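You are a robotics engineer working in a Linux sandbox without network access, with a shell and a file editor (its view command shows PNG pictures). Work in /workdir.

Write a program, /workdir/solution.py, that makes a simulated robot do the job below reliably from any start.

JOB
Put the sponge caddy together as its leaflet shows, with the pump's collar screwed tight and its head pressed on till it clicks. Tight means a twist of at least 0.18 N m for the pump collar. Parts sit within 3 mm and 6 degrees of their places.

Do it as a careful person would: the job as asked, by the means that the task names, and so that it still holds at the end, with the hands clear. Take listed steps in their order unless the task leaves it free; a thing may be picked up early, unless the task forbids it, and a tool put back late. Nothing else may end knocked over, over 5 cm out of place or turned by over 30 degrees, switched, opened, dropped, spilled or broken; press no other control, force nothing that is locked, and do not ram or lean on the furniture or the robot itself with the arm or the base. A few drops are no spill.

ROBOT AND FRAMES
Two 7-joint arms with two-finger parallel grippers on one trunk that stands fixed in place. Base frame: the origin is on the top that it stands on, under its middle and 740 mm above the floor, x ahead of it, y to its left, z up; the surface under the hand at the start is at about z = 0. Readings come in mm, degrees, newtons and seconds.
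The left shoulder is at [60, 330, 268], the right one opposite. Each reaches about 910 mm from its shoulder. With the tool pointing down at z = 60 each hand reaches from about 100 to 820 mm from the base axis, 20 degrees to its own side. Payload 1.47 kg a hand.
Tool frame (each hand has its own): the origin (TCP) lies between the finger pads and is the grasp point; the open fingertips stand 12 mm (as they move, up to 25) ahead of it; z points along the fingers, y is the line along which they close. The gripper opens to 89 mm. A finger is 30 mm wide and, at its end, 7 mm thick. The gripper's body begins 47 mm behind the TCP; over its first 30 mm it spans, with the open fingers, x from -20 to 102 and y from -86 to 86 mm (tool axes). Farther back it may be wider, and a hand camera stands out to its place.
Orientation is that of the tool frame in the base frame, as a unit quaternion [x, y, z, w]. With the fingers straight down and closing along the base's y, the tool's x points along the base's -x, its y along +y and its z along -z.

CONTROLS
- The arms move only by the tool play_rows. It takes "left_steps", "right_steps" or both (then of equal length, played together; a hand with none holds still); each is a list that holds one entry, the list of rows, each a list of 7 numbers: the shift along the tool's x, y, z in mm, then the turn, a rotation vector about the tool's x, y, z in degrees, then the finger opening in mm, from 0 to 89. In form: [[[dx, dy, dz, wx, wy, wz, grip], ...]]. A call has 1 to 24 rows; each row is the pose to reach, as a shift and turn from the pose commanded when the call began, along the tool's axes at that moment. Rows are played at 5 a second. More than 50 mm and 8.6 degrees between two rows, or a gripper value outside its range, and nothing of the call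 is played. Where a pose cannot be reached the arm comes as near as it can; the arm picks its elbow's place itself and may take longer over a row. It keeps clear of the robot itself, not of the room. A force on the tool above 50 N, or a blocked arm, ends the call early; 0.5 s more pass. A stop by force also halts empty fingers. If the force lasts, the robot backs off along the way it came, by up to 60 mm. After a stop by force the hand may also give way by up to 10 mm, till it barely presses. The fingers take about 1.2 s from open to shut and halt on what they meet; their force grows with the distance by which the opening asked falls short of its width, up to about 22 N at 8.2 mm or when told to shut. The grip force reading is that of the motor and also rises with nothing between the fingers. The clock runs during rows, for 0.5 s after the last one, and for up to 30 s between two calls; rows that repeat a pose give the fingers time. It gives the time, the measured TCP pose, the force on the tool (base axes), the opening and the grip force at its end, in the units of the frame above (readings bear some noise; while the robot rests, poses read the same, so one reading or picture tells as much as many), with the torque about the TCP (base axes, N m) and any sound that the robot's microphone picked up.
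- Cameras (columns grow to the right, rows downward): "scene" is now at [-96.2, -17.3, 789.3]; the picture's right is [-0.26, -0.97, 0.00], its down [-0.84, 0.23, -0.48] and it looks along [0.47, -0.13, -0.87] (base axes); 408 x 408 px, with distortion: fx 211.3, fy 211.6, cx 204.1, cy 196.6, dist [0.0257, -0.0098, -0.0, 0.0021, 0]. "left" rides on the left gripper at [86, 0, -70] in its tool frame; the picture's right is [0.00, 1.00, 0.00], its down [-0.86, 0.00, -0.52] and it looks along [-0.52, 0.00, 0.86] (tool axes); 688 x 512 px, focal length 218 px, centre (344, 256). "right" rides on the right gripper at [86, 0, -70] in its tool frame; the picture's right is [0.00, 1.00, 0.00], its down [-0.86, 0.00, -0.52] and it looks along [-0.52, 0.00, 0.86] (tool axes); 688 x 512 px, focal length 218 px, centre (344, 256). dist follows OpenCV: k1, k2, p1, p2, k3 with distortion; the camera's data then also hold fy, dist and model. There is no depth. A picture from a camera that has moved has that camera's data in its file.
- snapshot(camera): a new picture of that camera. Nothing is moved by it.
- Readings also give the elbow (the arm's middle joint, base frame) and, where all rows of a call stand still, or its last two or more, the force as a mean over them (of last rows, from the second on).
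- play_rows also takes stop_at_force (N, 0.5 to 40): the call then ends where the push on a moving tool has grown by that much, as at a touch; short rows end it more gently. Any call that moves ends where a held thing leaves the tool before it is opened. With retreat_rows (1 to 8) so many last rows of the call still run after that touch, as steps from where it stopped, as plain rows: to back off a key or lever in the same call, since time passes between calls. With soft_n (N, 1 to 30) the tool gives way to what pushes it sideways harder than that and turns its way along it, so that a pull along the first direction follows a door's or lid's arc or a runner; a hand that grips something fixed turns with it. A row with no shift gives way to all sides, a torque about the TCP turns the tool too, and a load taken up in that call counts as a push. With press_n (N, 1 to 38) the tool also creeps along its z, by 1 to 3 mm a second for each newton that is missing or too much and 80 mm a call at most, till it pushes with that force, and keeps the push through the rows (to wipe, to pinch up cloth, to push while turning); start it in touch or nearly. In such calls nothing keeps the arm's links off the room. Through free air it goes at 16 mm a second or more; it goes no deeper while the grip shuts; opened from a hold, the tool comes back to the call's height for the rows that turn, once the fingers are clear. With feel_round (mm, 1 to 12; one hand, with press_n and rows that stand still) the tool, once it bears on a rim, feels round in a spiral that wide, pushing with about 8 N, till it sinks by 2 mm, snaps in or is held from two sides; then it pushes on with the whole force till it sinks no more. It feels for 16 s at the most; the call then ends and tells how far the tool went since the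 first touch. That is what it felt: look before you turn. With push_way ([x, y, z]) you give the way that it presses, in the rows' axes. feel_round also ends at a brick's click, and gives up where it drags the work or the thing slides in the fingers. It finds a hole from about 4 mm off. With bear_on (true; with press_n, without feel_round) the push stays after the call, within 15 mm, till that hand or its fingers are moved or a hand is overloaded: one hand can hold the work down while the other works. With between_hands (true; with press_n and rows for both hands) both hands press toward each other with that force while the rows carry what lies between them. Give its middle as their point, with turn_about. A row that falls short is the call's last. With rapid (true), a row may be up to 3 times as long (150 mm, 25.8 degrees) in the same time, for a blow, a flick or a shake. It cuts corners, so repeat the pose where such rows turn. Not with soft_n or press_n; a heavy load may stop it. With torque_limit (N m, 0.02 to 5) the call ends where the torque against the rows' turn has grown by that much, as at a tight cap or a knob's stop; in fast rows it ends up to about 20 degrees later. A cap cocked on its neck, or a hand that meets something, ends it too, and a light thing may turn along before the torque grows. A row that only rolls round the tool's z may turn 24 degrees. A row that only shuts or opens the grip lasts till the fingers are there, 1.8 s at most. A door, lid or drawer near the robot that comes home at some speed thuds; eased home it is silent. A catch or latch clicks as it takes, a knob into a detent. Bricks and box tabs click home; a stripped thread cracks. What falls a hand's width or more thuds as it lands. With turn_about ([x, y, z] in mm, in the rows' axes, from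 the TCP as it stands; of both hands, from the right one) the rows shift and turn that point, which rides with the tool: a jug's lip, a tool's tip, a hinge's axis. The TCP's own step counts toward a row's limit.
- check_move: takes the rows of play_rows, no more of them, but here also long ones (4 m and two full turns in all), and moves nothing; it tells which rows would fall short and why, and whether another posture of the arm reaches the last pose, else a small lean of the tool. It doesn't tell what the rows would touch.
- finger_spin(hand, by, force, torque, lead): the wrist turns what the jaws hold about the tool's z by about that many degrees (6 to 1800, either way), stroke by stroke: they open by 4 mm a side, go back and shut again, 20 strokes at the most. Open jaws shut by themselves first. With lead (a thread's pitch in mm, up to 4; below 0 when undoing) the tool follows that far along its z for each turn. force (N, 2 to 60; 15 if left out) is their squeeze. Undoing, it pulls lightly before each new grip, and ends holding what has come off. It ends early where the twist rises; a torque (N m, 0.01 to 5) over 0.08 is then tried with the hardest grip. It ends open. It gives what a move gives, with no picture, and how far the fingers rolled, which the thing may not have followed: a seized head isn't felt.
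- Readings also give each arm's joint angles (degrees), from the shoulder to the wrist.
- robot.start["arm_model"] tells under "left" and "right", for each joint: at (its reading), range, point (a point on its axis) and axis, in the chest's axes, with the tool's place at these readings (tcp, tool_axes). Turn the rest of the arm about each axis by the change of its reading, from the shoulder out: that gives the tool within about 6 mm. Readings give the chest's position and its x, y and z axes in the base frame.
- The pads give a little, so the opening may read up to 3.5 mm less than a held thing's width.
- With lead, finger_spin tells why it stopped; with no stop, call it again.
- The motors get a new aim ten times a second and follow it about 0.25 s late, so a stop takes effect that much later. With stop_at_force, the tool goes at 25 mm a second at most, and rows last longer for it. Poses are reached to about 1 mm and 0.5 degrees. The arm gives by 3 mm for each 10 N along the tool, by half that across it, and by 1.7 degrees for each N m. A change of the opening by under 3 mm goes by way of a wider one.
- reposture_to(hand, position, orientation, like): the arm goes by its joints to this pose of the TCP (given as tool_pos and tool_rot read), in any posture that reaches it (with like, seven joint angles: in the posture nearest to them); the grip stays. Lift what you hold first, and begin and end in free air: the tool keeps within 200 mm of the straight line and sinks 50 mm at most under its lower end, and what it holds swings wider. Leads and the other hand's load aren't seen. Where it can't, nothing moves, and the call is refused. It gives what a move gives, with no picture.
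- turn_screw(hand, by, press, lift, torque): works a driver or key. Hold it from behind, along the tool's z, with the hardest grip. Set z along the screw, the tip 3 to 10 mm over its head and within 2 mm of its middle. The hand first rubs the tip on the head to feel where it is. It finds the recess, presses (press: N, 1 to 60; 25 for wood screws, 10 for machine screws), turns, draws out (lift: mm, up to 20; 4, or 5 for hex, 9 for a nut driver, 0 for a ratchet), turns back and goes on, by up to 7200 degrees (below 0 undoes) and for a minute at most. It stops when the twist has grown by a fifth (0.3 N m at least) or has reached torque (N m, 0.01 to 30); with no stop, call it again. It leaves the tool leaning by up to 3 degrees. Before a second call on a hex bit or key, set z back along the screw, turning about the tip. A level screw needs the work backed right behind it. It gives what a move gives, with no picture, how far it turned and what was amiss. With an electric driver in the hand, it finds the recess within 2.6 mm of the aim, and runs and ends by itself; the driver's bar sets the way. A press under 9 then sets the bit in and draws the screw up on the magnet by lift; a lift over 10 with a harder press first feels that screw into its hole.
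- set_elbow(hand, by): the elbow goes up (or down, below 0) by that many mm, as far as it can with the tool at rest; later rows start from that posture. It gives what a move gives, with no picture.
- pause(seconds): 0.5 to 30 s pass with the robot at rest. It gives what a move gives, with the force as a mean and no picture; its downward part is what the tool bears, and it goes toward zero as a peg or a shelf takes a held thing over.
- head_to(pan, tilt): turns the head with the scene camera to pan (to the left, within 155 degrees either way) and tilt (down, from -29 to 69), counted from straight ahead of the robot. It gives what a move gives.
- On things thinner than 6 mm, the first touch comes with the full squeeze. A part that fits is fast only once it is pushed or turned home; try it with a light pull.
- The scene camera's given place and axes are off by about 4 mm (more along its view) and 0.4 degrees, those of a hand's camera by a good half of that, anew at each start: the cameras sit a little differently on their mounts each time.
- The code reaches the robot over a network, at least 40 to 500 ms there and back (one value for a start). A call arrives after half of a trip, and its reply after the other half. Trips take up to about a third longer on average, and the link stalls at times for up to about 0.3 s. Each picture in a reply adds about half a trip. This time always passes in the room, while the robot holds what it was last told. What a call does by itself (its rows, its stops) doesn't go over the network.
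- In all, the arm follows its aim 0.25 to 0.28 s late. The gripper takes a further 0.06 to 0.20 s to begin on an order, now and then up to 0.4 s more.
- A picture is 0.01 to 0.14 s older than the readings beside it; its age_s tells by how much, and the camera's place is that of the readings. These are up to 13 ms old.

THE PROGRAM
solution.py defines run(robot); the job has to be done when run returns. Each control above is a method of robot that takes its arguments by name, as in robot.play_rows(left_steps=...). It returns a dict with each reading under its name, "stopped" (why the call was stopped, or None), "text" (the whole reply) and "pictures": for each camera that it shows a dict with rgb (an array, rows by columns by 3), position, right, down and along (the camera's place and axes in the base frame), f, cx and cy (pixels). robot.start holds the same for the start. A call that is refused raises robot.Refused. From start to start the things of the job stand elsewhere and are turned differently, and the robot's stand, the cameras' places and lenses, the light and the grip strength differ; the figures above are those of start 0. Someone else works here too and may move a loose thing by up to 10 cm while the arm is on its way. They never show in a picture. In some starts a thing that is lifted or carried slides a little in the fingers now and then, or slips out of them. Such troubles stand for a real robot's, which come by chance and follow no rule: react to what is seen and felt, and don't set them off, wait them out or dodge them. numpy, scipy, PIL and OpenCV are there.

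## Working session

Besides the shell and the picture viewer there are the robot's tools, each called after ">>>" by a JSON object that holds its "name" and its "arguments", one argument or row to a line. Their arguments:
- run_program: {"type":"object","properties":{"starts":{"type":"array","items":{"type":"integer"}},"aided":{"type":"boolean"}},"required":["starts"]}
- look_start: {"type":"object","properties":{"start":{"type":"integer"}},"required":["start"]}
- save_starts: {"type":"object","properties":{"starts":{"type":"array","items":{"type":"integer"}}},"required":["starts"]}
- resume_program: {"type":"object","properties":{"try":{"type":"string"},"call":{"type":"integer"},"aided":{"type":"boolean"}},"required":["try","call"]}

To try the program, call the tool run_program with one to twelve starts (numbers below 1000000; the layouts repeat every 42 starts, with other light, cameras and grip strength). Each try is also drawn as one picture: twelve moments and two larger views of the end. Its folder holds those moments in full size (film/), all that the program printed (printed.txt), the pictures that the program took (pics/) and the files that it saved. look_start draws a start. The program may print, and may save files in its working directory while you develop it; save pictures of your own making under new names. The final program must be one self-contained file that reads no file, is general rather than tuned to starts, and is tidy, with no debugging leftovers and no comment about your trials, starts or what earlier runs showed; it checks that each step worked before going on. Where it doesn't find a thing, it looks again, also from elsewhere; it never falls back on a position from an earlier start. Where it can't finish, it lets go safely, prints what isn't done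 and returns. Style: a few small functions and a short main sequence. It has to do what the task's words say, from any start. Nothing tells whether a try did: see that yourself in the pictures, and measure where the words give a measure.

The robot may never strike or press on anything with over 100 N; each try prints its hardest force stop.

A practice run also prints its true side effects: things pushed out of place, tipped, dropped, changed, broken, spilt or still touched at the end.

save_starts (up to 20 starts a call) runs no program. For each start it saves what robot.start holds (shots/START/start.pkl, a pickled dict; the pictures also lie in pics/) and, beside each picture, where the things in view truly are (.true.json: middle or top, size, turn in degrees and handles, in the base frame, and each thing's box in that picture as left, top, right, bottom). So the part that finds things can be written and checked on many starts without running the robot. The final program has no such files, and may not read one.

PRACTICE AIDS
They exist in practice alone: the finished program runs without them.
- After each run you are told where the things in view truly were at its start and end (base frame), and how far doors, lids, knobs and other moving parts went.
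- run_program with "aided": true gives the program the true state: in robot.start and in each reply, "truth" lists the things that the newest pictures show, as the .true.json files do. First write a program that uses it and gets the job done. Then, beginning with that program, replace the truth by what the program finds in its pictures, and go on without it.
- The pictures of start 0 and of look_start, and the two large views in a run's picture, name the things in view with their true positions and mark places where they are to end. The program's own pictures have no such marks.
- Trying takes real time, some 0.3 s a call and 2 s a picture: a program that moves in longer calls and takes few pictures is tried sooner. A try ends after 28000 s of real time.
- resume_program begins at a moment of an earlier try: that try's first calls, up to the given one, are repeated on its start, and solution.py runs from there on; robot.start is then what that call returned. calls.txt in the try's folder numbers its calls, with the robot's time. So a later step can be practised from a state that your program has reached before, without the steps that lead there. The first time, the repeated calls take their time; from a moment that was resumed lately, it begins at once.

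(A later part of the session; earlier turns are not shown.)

View /workdir/dev/a.png

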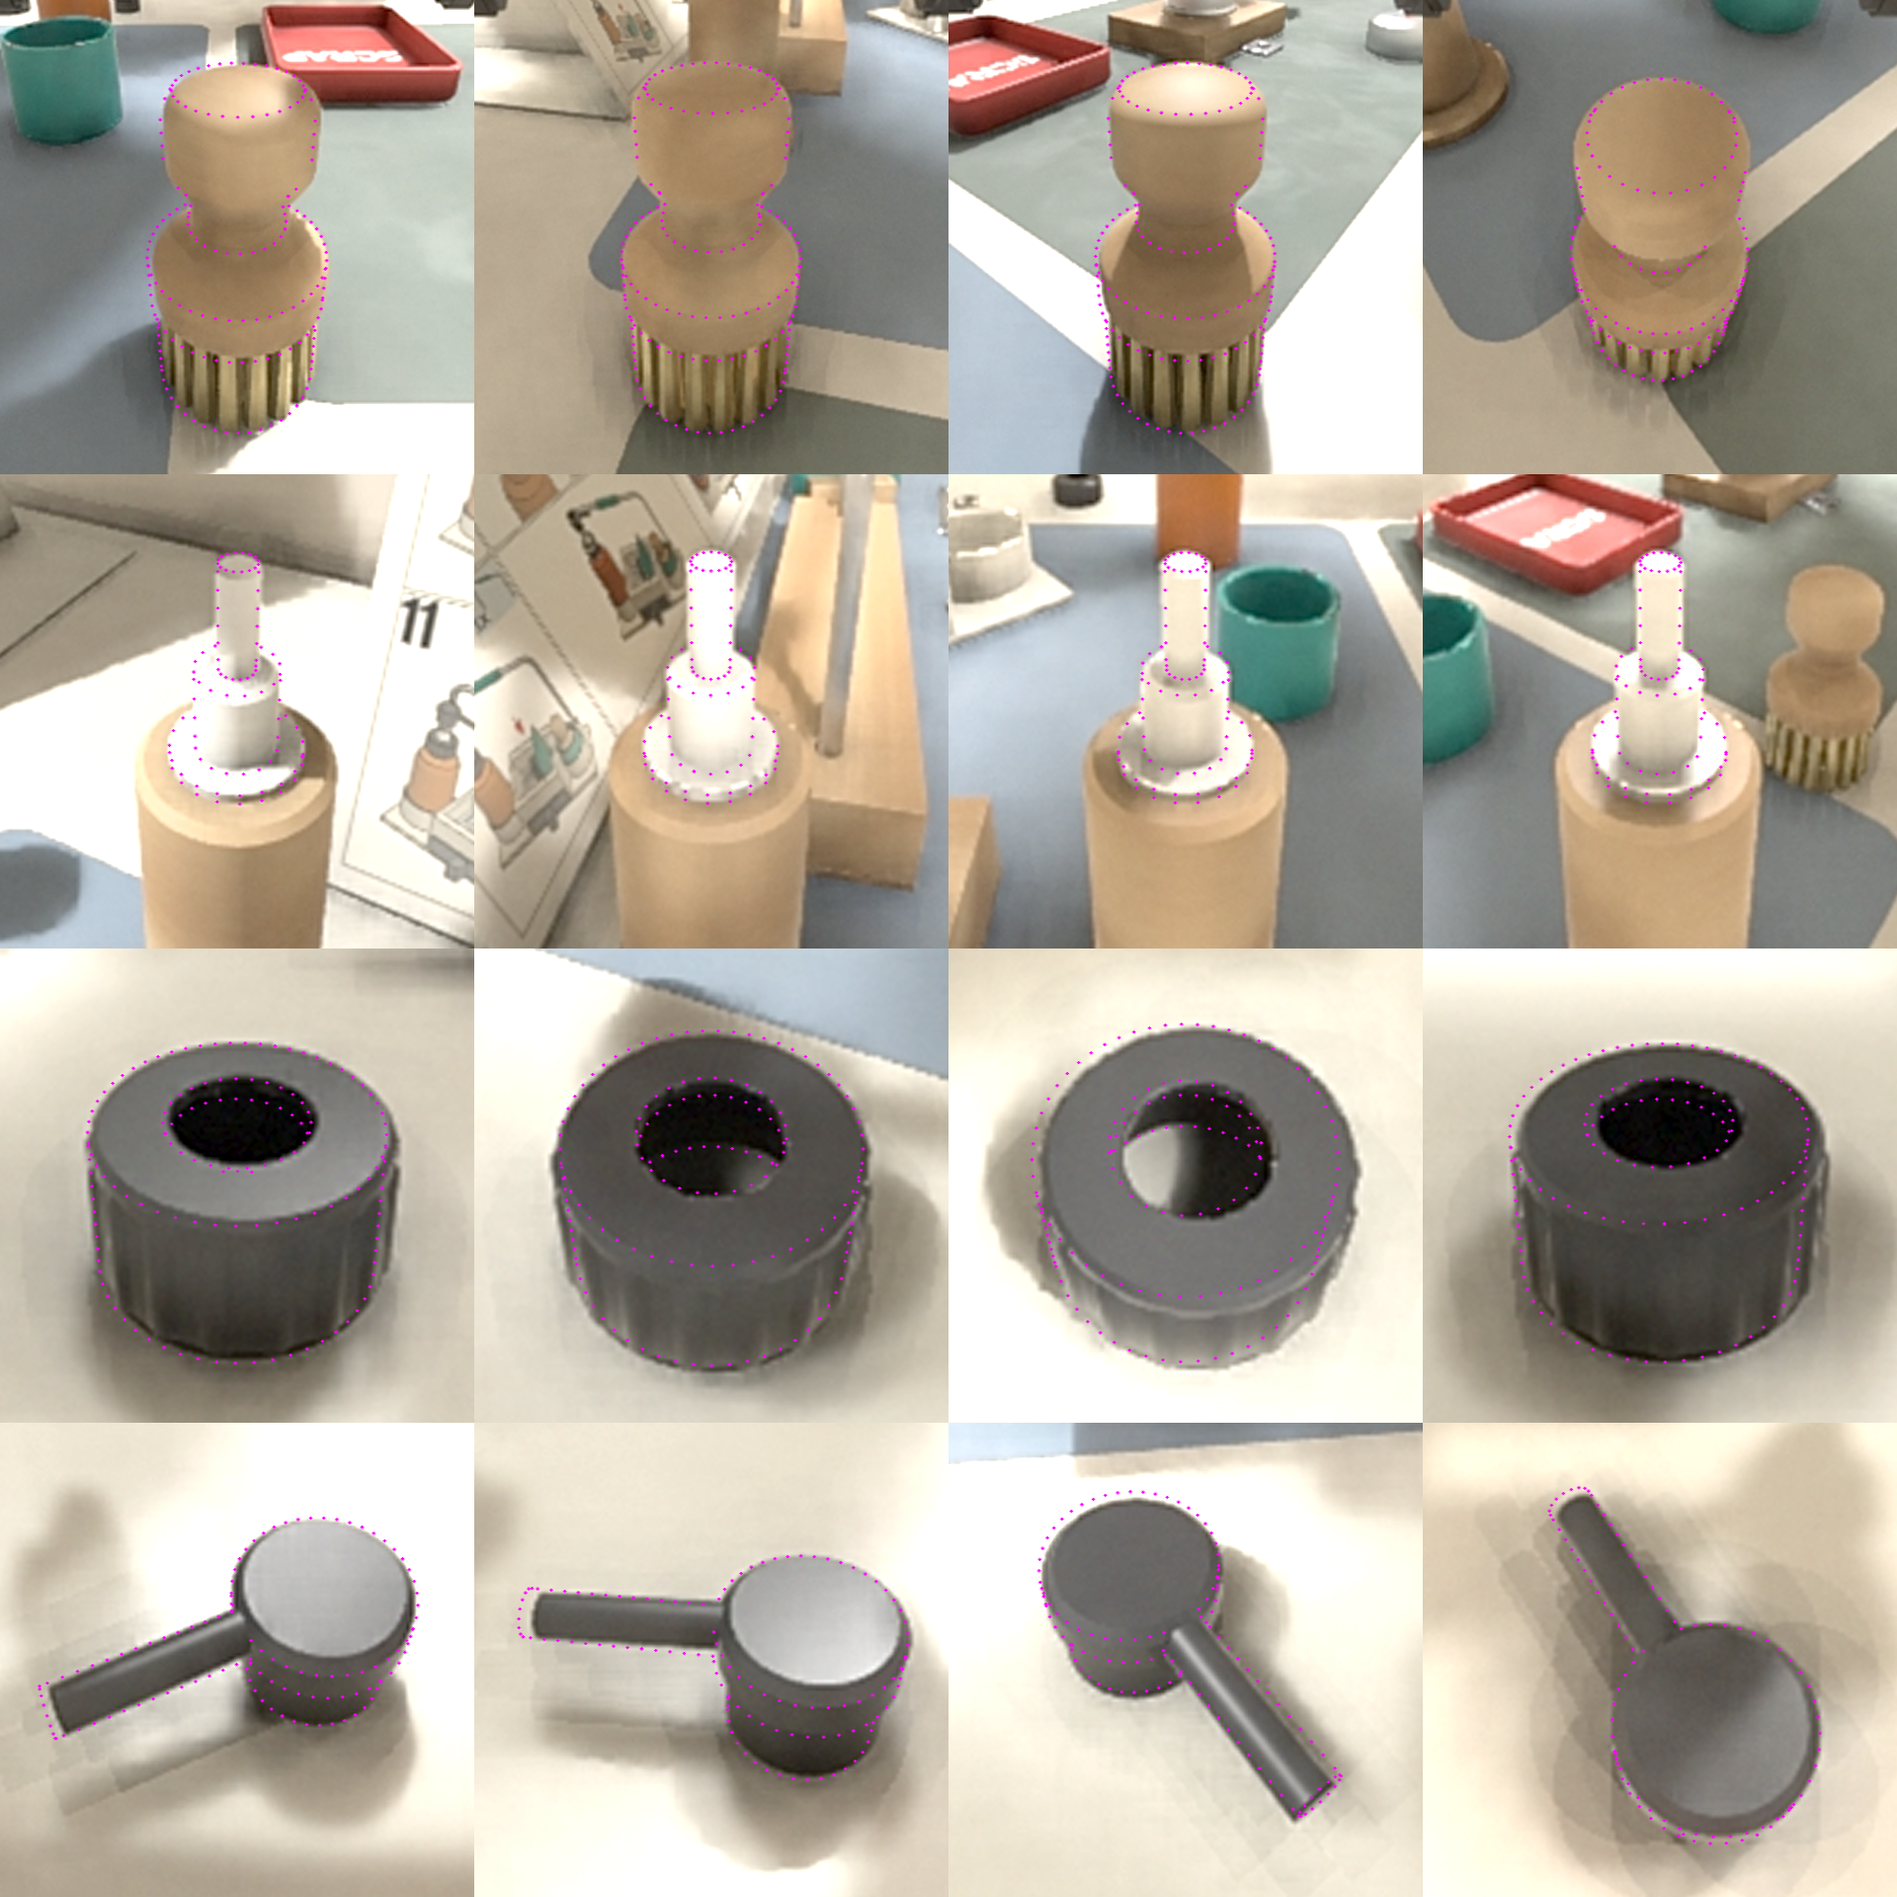

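```bash
cd /workdir; wc -l dev/*.py dev/*.sh
```

```text
     1 dev/am27.py
    22 dev/cam.py
    34 dev/col.py
    25 dev/ds.py
    78 dev/dv.py
     5 dev/ed.py
    24 dev/fake.py
    43 dev/kin0.py
     7 dev/kin1.py
    30 dev/kin_t.py
    47 dev/lib0.py
    55 dev/off.py
    15 dev/p1.py
    13 dev/p2.py
    37 dev/p3.py
    24 dev/p4.py
    29 dev/p5.py
    24 dev/plan.py
    22 dev/rec.py
   138 dev/s0_head.py
   259 dev/s1_shapes.py
   277 dev/s2_vision.py
   161 dev/s3_arm.py
   190 dev/s4_scene.py
   195 dev/s5_plan.py
   152 dev/s6_cell.py
   282 dev/s7_job.py
   147 dev/s8_main.py
    21 dev/t1.py
    10 dev/t10.py
     6 dev/t11.py
    25 dev/t12.py
    13 dev/t13.py
    24 dev/t14.py
    11 dev/t15.py
     7 dev/t16.py
    17 dev/t2.py
    28 dev/t3.py
    11 dev/t4.py
    22 dev/t5.py
     7 dev/t6.py
     4 dev/t7.py
     9 dev/t8.py
    18 dev/t9.py
     8 dev/tr.py
    17 dev/why.py
     1 dev/mk.sh
     1 dev/mk0.sh
     1 dev/offall.sh
     1 dev/pr.sh
  2598 total
```

```bash
cd /workdir/dev; cat s0_head.py s1_shapes.py
```

```text
"""Puts the sponge caddy together in the order of its leaflet.

The hand cameras find the parts by matching edge and colour models. Every move is checked against a
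height map of the table before it is made. Each part is looked at again before it is gripped, in the
fingers, and in its place. Lengths are in mm and angles in degrees; a pose is a 4 x 4 matrix.
"""
from dataclasses import dataclass
from functools import cache, cached_property
from itertools import product

import cv2
import numpy as np
from scipy import ndimage
from scipy.spatial.transform import Rotation

UP = np.array([0.0, 0.0, 1.0])
NOWHERE = np.zeros((0, 3))
CHANCE = np.random.default_rng(0)


class Failed(Exception):
    """A step did not work."""


class Missing(Failed):
    """A thing has to be looked for."""

    def __init__(self, thing, why):
        super().__init__(f"the {thing.name} {why}")
        thing.lost = True


# ---------------------------------------------------------------- poses

def pose(xyz=(0, 0, 0), yaw=0.0, rot=None):
    """One pose, or many if the arguments are arrays."""
    rot = spin(UP, yaw) if rot is None else rot
    out = np.zeros(np.broadcast_shapes(np.shape(xyz)[:-1], np.shape(rot)[:-2]) + (4, 4))
    out[..., :3, :3], out[..., :3, 3], out[..., 3, 3] = rot, xyz, 1
    return out


def spin(axis, angle):
    """The rotation about a unit axis, for one angle or an array of them."""
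    k = np.cross(np.eye(3), axis)
    a = np.radians(angle)[..., None, None]
    return np.eye(3) + np.sin(a) * k + (1 - np.cos(a)) * (k @ k)


def rotation(vector):
    vector = np.asarray(vector, float)
    return Rotation.from_rotvec(vector.reshape(-1, 3), degrees=True).as_matrix().reshape(vector.shape + (3,))


def rotvec(matrix):
    return Rotation.from_matrix(matrix).as_rotvec(degrees=True)


def tidy(matrix):
    """The rotation nearest to a matrix with rounded entries."""
    return Rotation.from_matrix(matrix).as_matrix()


def aligning(goal, way):
    """The least rotation that turns one direction into the goal."""
    return Rotation.align_vectors([goal], [way])[0].as_matrix()


def inv(frame):
    return np.linalg.inv(frame)


def apply(frame, points):
    return np.atleast_2d(points) @ np.swapaxes(frame[..., :3, :3], -1, -2) + frame[..., None, :3, 3]


def shifted(frame, by):
    return pose(by) @ frame


def nudged(frame, steps, basis):
    """The frame shifted and turned by steps (..., 6) along and about the axes of the pose basis."""
    return basis @ pose(steps[..., :3], rot=rotation(steps[..., 3:])) @ inv(basis) @ frame


def apart(first, second):
    """The distance and the angle between two poses."""
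    return norm(first[:3, 3] - second[:3, 3]), norm(rotvec(first[:3, :3].T @ second[:3, :3]))


def between(first, second, share):
    turn = rotation(share * rotvec(first[:3, :3].T @ second[:3, :3]))
    return pose(first[:3, 3] + share * (second - first)[:3, 3], rot=first[:3, :3] @ turn)


def downward(yaw, tilt=0.0):
    """The tool pointing down with its camera toward yaw, then its fingers tilted toward the camera's side."""
    return spin(UP, yaw) @ np.diag([1.0, -1, -1]) @ spin((0, 1, 0), tilt)


def yaw_of(frame):
    return np.degrees(np.arctan2(frame[..., 1, 0] - frame[..., 0, 1], frame[..., 0, 0] + frame[..., 1, 1]))


def wrap(angle, period=360):
    return (angle + period / 2) % period - period / 2


def norm(vectors):
    return np.linalg.norm(vectors, axis=-1)


def unit(vectors):
    return vectors / np.maximum(norm(vectors), 1e-9)[..., None]


def lattice(*axes):
    return np.stack(np.meshgrid(*axes, indexing="ij"), -1).reshape(-1, len(axes)).astype(float)


def span(reach, step):
    count = int(round(reach / step))
    return step * np.arange(-count, count + 1)


def divide(low, high, step):
    count = max(1, int(round((high - low) / step)))
    return low + (np.arange(count) + 0.5) * (high - low) / count


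def thinned(points, step):
    """The first point in each cube of this size."""
    return points[np.unique(np.floor(points / step) @ (1e8, 1e4, 1), return_index=True)[1]]


def some(points, count):
    """So many of the points, evenly picked."""
    return points[((np.arange(count) + 0.5) * len(points) / count).astype(int)]


# ---------------------------------------------------------------- shapes

@dataclass
class Box:
    x: tuple
    y: tuple
    z: tuple

    def corners(self):
        return lattice(self.x, self.y, self.z)

    def holds(self, points):
        low, high = np.transpose([self.x, self.y, self.z])
        return np.all((points > low) & (points < high), -1)

    def skin(self, step):
        limits = [self.x, self.y, self.z]
        points = lattice(*[np.linspace(low, high, int(np.ceil((high - low) / step)) + 1) for low, high in limits])
        return points[~self.holds(points)]

    def creases(self, step):
        limits = [self.x, self.y, self.z]
        for axis, way in enumerate(np.eye(3)):
            along = divide(*limits[axis], step)
            for corner in lattice(*[(0,) if k == axis else limits[k] for k in range(3)]):
                yield corner + along[:, None] * way, np.tile(way, (len(along), 1))

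    def contours(self, eye, step):
        return ()


class Turned:
    """A turned body: an outline of (radius, height) pairs round the z axis of its frame."""

    def __init__(self, outline, frame=np.eye(4)):
        self.outline, self.frame = np.array(outline, float), frame

    def corners(self):
        radius, heights = self.outline[:, 0].max(), self.outline[:, 1]
        return apply(self.frame, lattice((-radius, radius), (-radius, radius), (heights.min(), heights.max())))

    def holds(self, points):
        local = apply(inv(self.frame), points)
        radius, height = np.hypot(local[..., 0], local[..., 1]), local[..., 2]
        inside = np.zeros(radius.shape, bool)
        for (r0, z0), (r1, z1) in zip(self.outline, np.roll(self.outline, -1, 0)):
            if z0 != z1:
                inside ^= ((z0 > height) != (z1 > height)) & (radius < r0 + (height - z0) * (r1 - r0) / (z1 - z0))
        return inside

    def creases(self, step):
        ways = unit(np.roll(self.outline, -1, 0) - self.outline)
        for (radius, height), bend in zip(self.outline, np.sum(ways * np.roll(ways, 1, 0), 1)):
            if radius > 0 and bend < 0.8:
                a = divide(0, 2 * np.pi, min(step / radius, 0.4))
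                ring = np.column_stack([radius * np.cos(a), radius * np.sin(a), np.full(len(a), height)])
                yield apply(self.frame, ring), unit(np.cross(UP, ring)) @ self.frame[:3, :3].T

    def contours(self, eye, step):
        """Where the sight lines from the eye graze the outside."""
        eye = apply(inv(self.frame), eye)[0]
        for start, end in zip(self.outline, self.outline[1:]):
            way = unit(end - start)
            if way[1] > 0.1:
                radius, height = (start + divide(0, norm(end - start), step)[:, None] * way).T
                cos = (start[0] + way[0] / way[1] * (eye[2] - start[1])) / max(np.hypot(*eye[:2]), 1e-6)
                for side in (-1, 1) if abs(cos) < 0.97 else ():
                    a = np.arctan2(eye[1], eye[0]) + side * np.arccos(cos)
                    out = np.array([np.cos(a), np.sin(a), 0])
                    yield (apply(self.frame, radius[:, None] * out + height[:, None] * UP),
                           np.tile(self.frame[:3, :3] @ (way[0] * out + way[1] * UP), (len(radius), 1)))


def joined(pieces):
    pieces = list(pieces) or [(NOWHERE, NOWHERE)]
    return np.vstack([piece[0] for piece in pieces]), np.vstack([piece[1] for piece in pieces])


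def rod(start, end, radius):
    way = np.subtract(end, start, dtype=float)
    return Turned([(0, 0), (radius, 0), (radius, norm(way)), (0, norm(way))], pose(start, rot=aligning(way, UP)))


def tube(x, y, inner, outer, z):
    return Turned([(inner, z[0]), (outer, z[0]), (outer, z[1]), (inner, z[1])], pose((x, y, 0)))


class Shape:
    """A rigid thing made of solids. It looks the same after a turn by period about z (0: after any).

    Its first paint is the one at the point mark. When it has fallen over, one of the directions lies is up."""

    def __init__(self, paints, solids, period=360, mark=None, lies=()):
        self.paints, self.solids, self.period, self.lies = tuple(paints.split()), solids, period, lies
        corners = np.vstack([solid.corners() for solid in solids])
        self.low, self.high = corners.min(0), corners.max(0)
        self.middle, self.size = (self.low + self.high) / 2, self.high - self.low
        self.mark = self.middle if mark is None else np.array(mark, float)
        self.step = np.clip(self.size.max() / 30, 2, 4)
        self.sketched = {}

    def twin(self, frame, like):
        """Of the poses that look the same as this one, the one nearest to like."""
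        turn = yaw_of(inv(frame) @ like)
        return frame @ pose(yaw=turn - wrap(turn, self.period) if self.period else turn)

    def twins(self, frame):
        """Poses that look the same as this one; of a round thing on its side, one has a level y axis."""
        first = np.degrees(np.arctan2(frame[2, 1], frame[2, 0])) if not self.period and frame[2, 2] < 0.99 else 0
        return frame @ pose(yaw=first + np.arange(0, 360, self.period or 15))

    def holds(self, points):
        return np.any([solid.holds(points) for solid in self.solids], 0)

    @cached_property
    def cells(self):
        """Which cubic millimetres are filled, with an empty border."""
        cells = np.zeros(np.ceil(self.size).astype(int) + 2, bool)
        for solid in self.solids:
            corners = solid.corners() - self.low + 1
            block = tuple(slice(int(a), int(np.ceil(b))) for a, b in zip(corners.min(0), corners.max(0)))
            cells[block] |= solid.holds(np.moveaxis(np.mgrid[block], 0, -1) + self.low - 0.499)
        return cells

    @cached_property
    def core(self):
        return ndimage.minimum_filter(self.cells, 3)

    @cached_property
    def filling(self):
        return np.argwhere(self.cells) + self.low - 0.5

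    @cached_property
    def skin(self):
        return thinned(np.argwhere(self.cells & ~self.core) + self.low - 0.5, 1.4)

    @cached_property
    def hull(self):
        """A few points that stand for the whole thing when it is checked against obstacles."""
        return thinned(np.vstack([self.creases[0], self.skin]), np.clip(self.size.max() / 12, 6, 12))

    @cached_property
    def creases(self):
        """Points on the sharp edges and the edges' directions there."""
        points, ways = joined(crease for solid in self.solids for crease in solid.creases(self.step))
        first = np.where(np.abs(ways[:, 2:]) > 0.9, (1.0, 0, 0), unit(np.cross(ways, UP)))
        second = np.cross(ways, first)
        around = np.radians(np.arange(15, 360, 30))
        filled = sum(self.holds(points + 0.3 * (np.cos(a) * first + np.sin(a) * second)) * 1 for a in around)
        sharp = (filled > 0) & (filled < 12) & (filled != 6)
        return points[sharp], ways[sharp]

    @cached_property
    def rests(self):
        """The poses in which the thing can be on a table, upright first."""
        points = np.vstack([self.creases[0], self.skin])
        return [pose((0, 0, -min(points @ up)), rot=aligning(UP, up)) for up in unit(np.array([UP, *self.lies]))]

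    def edges(self, eye):
        """The edge points that can be seen from the eye (in the shape's frame), and their directions."""
        points, ways = joined([self.creases, *(line for solid in self.solids for line in solid.contours(eye, self.step))])
        seen = ~self.hides(points, eye)
        return points[seen], ways[seen]

    def hides(self, points, eye):
        """Whether the shape lies between each point and the eye."""
        ways = unit(eye - points) + 1e-9
        cuts = np.sort([(self.low - points) / ways, (self.high - points) / ways], 0)
        near, far = np.maximum(cuts[0].max(1), 0.5), np.minimum(cuts[1].min(1), norm(eye - points))
        hidden = near < far
        if hidden.any():
            along = np.linspace(near[hidden], far[hidden], int((far - near).max()) + 2).T
            samples = points[hidden, None] + along[..., None] * ways[hidden, None]
            index = tuple(np.moveaxis((samples - self.low + 1).astype(int), -1, 0))
            deep = self.core[index].any(1)
            unsure = self.cells[index] & ~deep[:, None]
            unsure[unsure] = self.holds(samples[unsure])
            hidden[hidden] = deep | unsure.any(1)
        return hidden

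    def sketch(self, direction):
        """How it looks from one of DIRECTIONS: points on edges, a step along them, inside and just outside."""
        if direction not in self.sketched:
            eye = self.middle + 300 * DIRECTIONS[direction]
            points, ways = self.edges(eye)
            aside = 4 * unit(np.cross(ways, eye - points))
            beside = np.vstack([points + aside, points - aside])
            outside = beside[~self.hides(2 * beside - eye, eye)]
            self.sketched[direction] = np.vstack([some(points, EDGES), some(points + ways, EDGES),
                                                  some(self.filling, PATCHES), some(outside, PATCHES)], dtype="f4")
        return self.sketched[direction]


EDGES, PATCHES = 64, 28
SIDE, TOP = (1, 0, 0), (0, 0, -1)
DIRECTIONS = unit(Box((-1, 1), (-1, 1), (-1, 1)).skin(0.4))

BASE = Shape("cream", [
    Box((-114, 114), (-50.5, 50.5), (0, 5)),
    *[Box(x, (-50.5, 50.5), (5, 54)) for x in ((-49, -43.2), (43.2, 49))],
    *[Box(x, (-50.5, 36), (5, 21.5)) for x in ((-43.2, -39.4), (39.4, 43.2))],
    *[Box(x, y, (low, 54)) for x in ((-43.2, 19.3), (24.7, 43.2)) for y, low in (((36, 50.5), 5), ((-50.5, -36), 21.5))],
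    Box((19.3, 24.7), (41.3, 50.5), (5, 54)), Box((19.3, 24.7), (-50.5, -41.3), (21.5, 54)),
    Box((19.3, 24.7), (36, 41.3), (5, 25)), Box((19.3, 24.7), (-41.3, -36), (21.5, 25)),
    *[Turned([(0, 5), (31.2, 5), (31.2, 34.5), (27, 34.5), (27, 8), (0, 8)], pose((x, 0, 0))) for x in (-81.5, 81.5)],
    *[tube(x, 40.6, 4.7, 8.3, (5, 36)) for x in (-98, 98)]])
PAN = Shape("slate", [
    Box((-38.3, 38.3), (-28.7, 56.5), (0, 2.5)), Box((-35.5, 35.5), (53.8, 56.5), (2.5, 13.5)),
    *[Box(x, (-28.7, 56.5), (2.5, 13.5)) for x in ((-38.3, -35.5), (35.5, 38.3))],
    Box((-44, 44), (-32.6, -28.7), (0, 21)), Box((-7, 7), (-56.5, -32.6), (0, 19.5))],
    mark=(0, 12, 8), lies=[(0, -0.09, -1)])
GRID = Shape("steel slate", [Box((-42, 42), (-35, 35), (0, 3)), Box((-5, 5), (-11, 11), (3, 32.5))], 180,
             mark=(0, 0, 3), lies=[(0, -0.78, -0.63), (0.62, 0, -0.78)])
DIVIDER = Shape("teal", [Box((-2, 2), (-40, 40), (0, 50))], 180, lies=[SIDE])
FLASK = Shape("amber", [Turned([(0, 0), (26, 0), (26, 86), (22, 92), (13.5, 97), (13.5, 112), (10, 112), (10, 90),
                                (0, 90)])], 0, lies=[SIDE])
PUMP = Shape("white", [Turned([(0, 0), (2.5, 0), (2.5, 59), (4, 59), (8, 63), (8, 90), (13, 90), (13, 92), (8, 92),
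                               (8, 110), (3.5, 110), (3.5, 132), (0, 132)])], 0, mark=(0, 0, 90), lies=[(1, 0, 0.11)])
COLLAR = Shape("black", [Turned([(14, 0), (17, 0), (17, 19), (8.5, 19), (8.5, 16), (14, 16)])], 0, lies=[SIDE, TOP])
HEAD = Shape("black", [Turned([(3.5, 0), (11, 0), (11, 14), (13.2, 14), (13.2, 20.3), (0, 21), (0, 12), (3.5, 12)]),
                       rod((12, 0, 17), (40.5, 0, 17), 3.5)], mark=(0, 0, 12),
             lies=[(-0.25, 0.96, 0.16), (-0.25, -0.96, 0.16), TOP])
POT = Shape("teal", [Turned([(0, 0), (26, 0), (26, 48), (23, 48), (23, 3), (0, 3)])], 0, lies=[SIDE, TOP])
BRUSH = Shape("wood bristle", [Turned([(0, 0), (19.5, 0), (19.5, 25), (20.5, 25), (20.5, 37), (11, 45), (10, 50),
                                       (12, 56), (15.5, 61), (15.5, 73), (13, 77.5), (7, 79.6), (0, 80)])], 0,
              lies=[(1, 0, -0.07)])
RAIL = Shape("teal steel", [*[rod((x, 0, 0), (x, 0, 120), 4) for x in (-98, 98)],
                            *[rod((x * 98, 0, 120), (x * 83, 0, 135), 4) for x in (-1, 1)],
                            rod((-83, 0, 135), (83, 0, 135), 4), rod((-30, 0, 135), (30, 0, 135), 7)], 180,
             mark=(0, 0, 135), lies=[(0, 1, 0.02)])
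RAIL_BLOCK = Shape("wood", [Box((-120, 120), (-30, 30), (0, 34))], 180)
DIVIDER_BLOCK = Shape("wood", [Box((-24, 24), (-30, 30), (0, 22))], 180)
PUMP_STAND = Shape("wood", [Turned([(0, 0), (30, 0), (30, 8), (19.5, 10), (19.5, 100), (9, 100), (9, 8), (0, 8)])], 0)
LEAFLET = Shape("white", [Box((-210, 210), (-2, 2), (0, 302))], lies=[(0, -0.49, 0.87)])
TRAY = Shape("red", [Box((-68, 68), (-50, 50), (0, 22))], 180)


def fingertip(opening):
    """How far the fingertips stand ahead of the grasp point."""
    return np.sqrt(55 ** 2 - (opening / 2 - 8.5) ** 2) - 29.7


def hand_boxes(opening):
    """The fingers, and the rest of the hand, as boxes in the tool frame."""
    half, tip = opening / 2, fingertip(opening)

    def pair(x, y, z):
        return [Box(x, y, z), Box(x, (-y[1], -y[0]), z)]

    return (pair((-15, 15), (half, half + 7), (tip - 39, tip))
            + pair((-10, 10), (half + 7, half + 13), (tip - 40, tip - 9))
            + pair((-16, 16), (half + 2, half + 24), (tip - 58, tip - 39)),
            pair((-16, 16), (max(half - 12, 0), half + 42), (-90, tip - 56))
            + [Box((-22, 22), (-45, 45), (-77, -47)), Box((-40, 40), (-55, 55), (-130, -62))])


CAMERA_BOX = Box((40, 116), (-23, 23), (-115, -55))
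```

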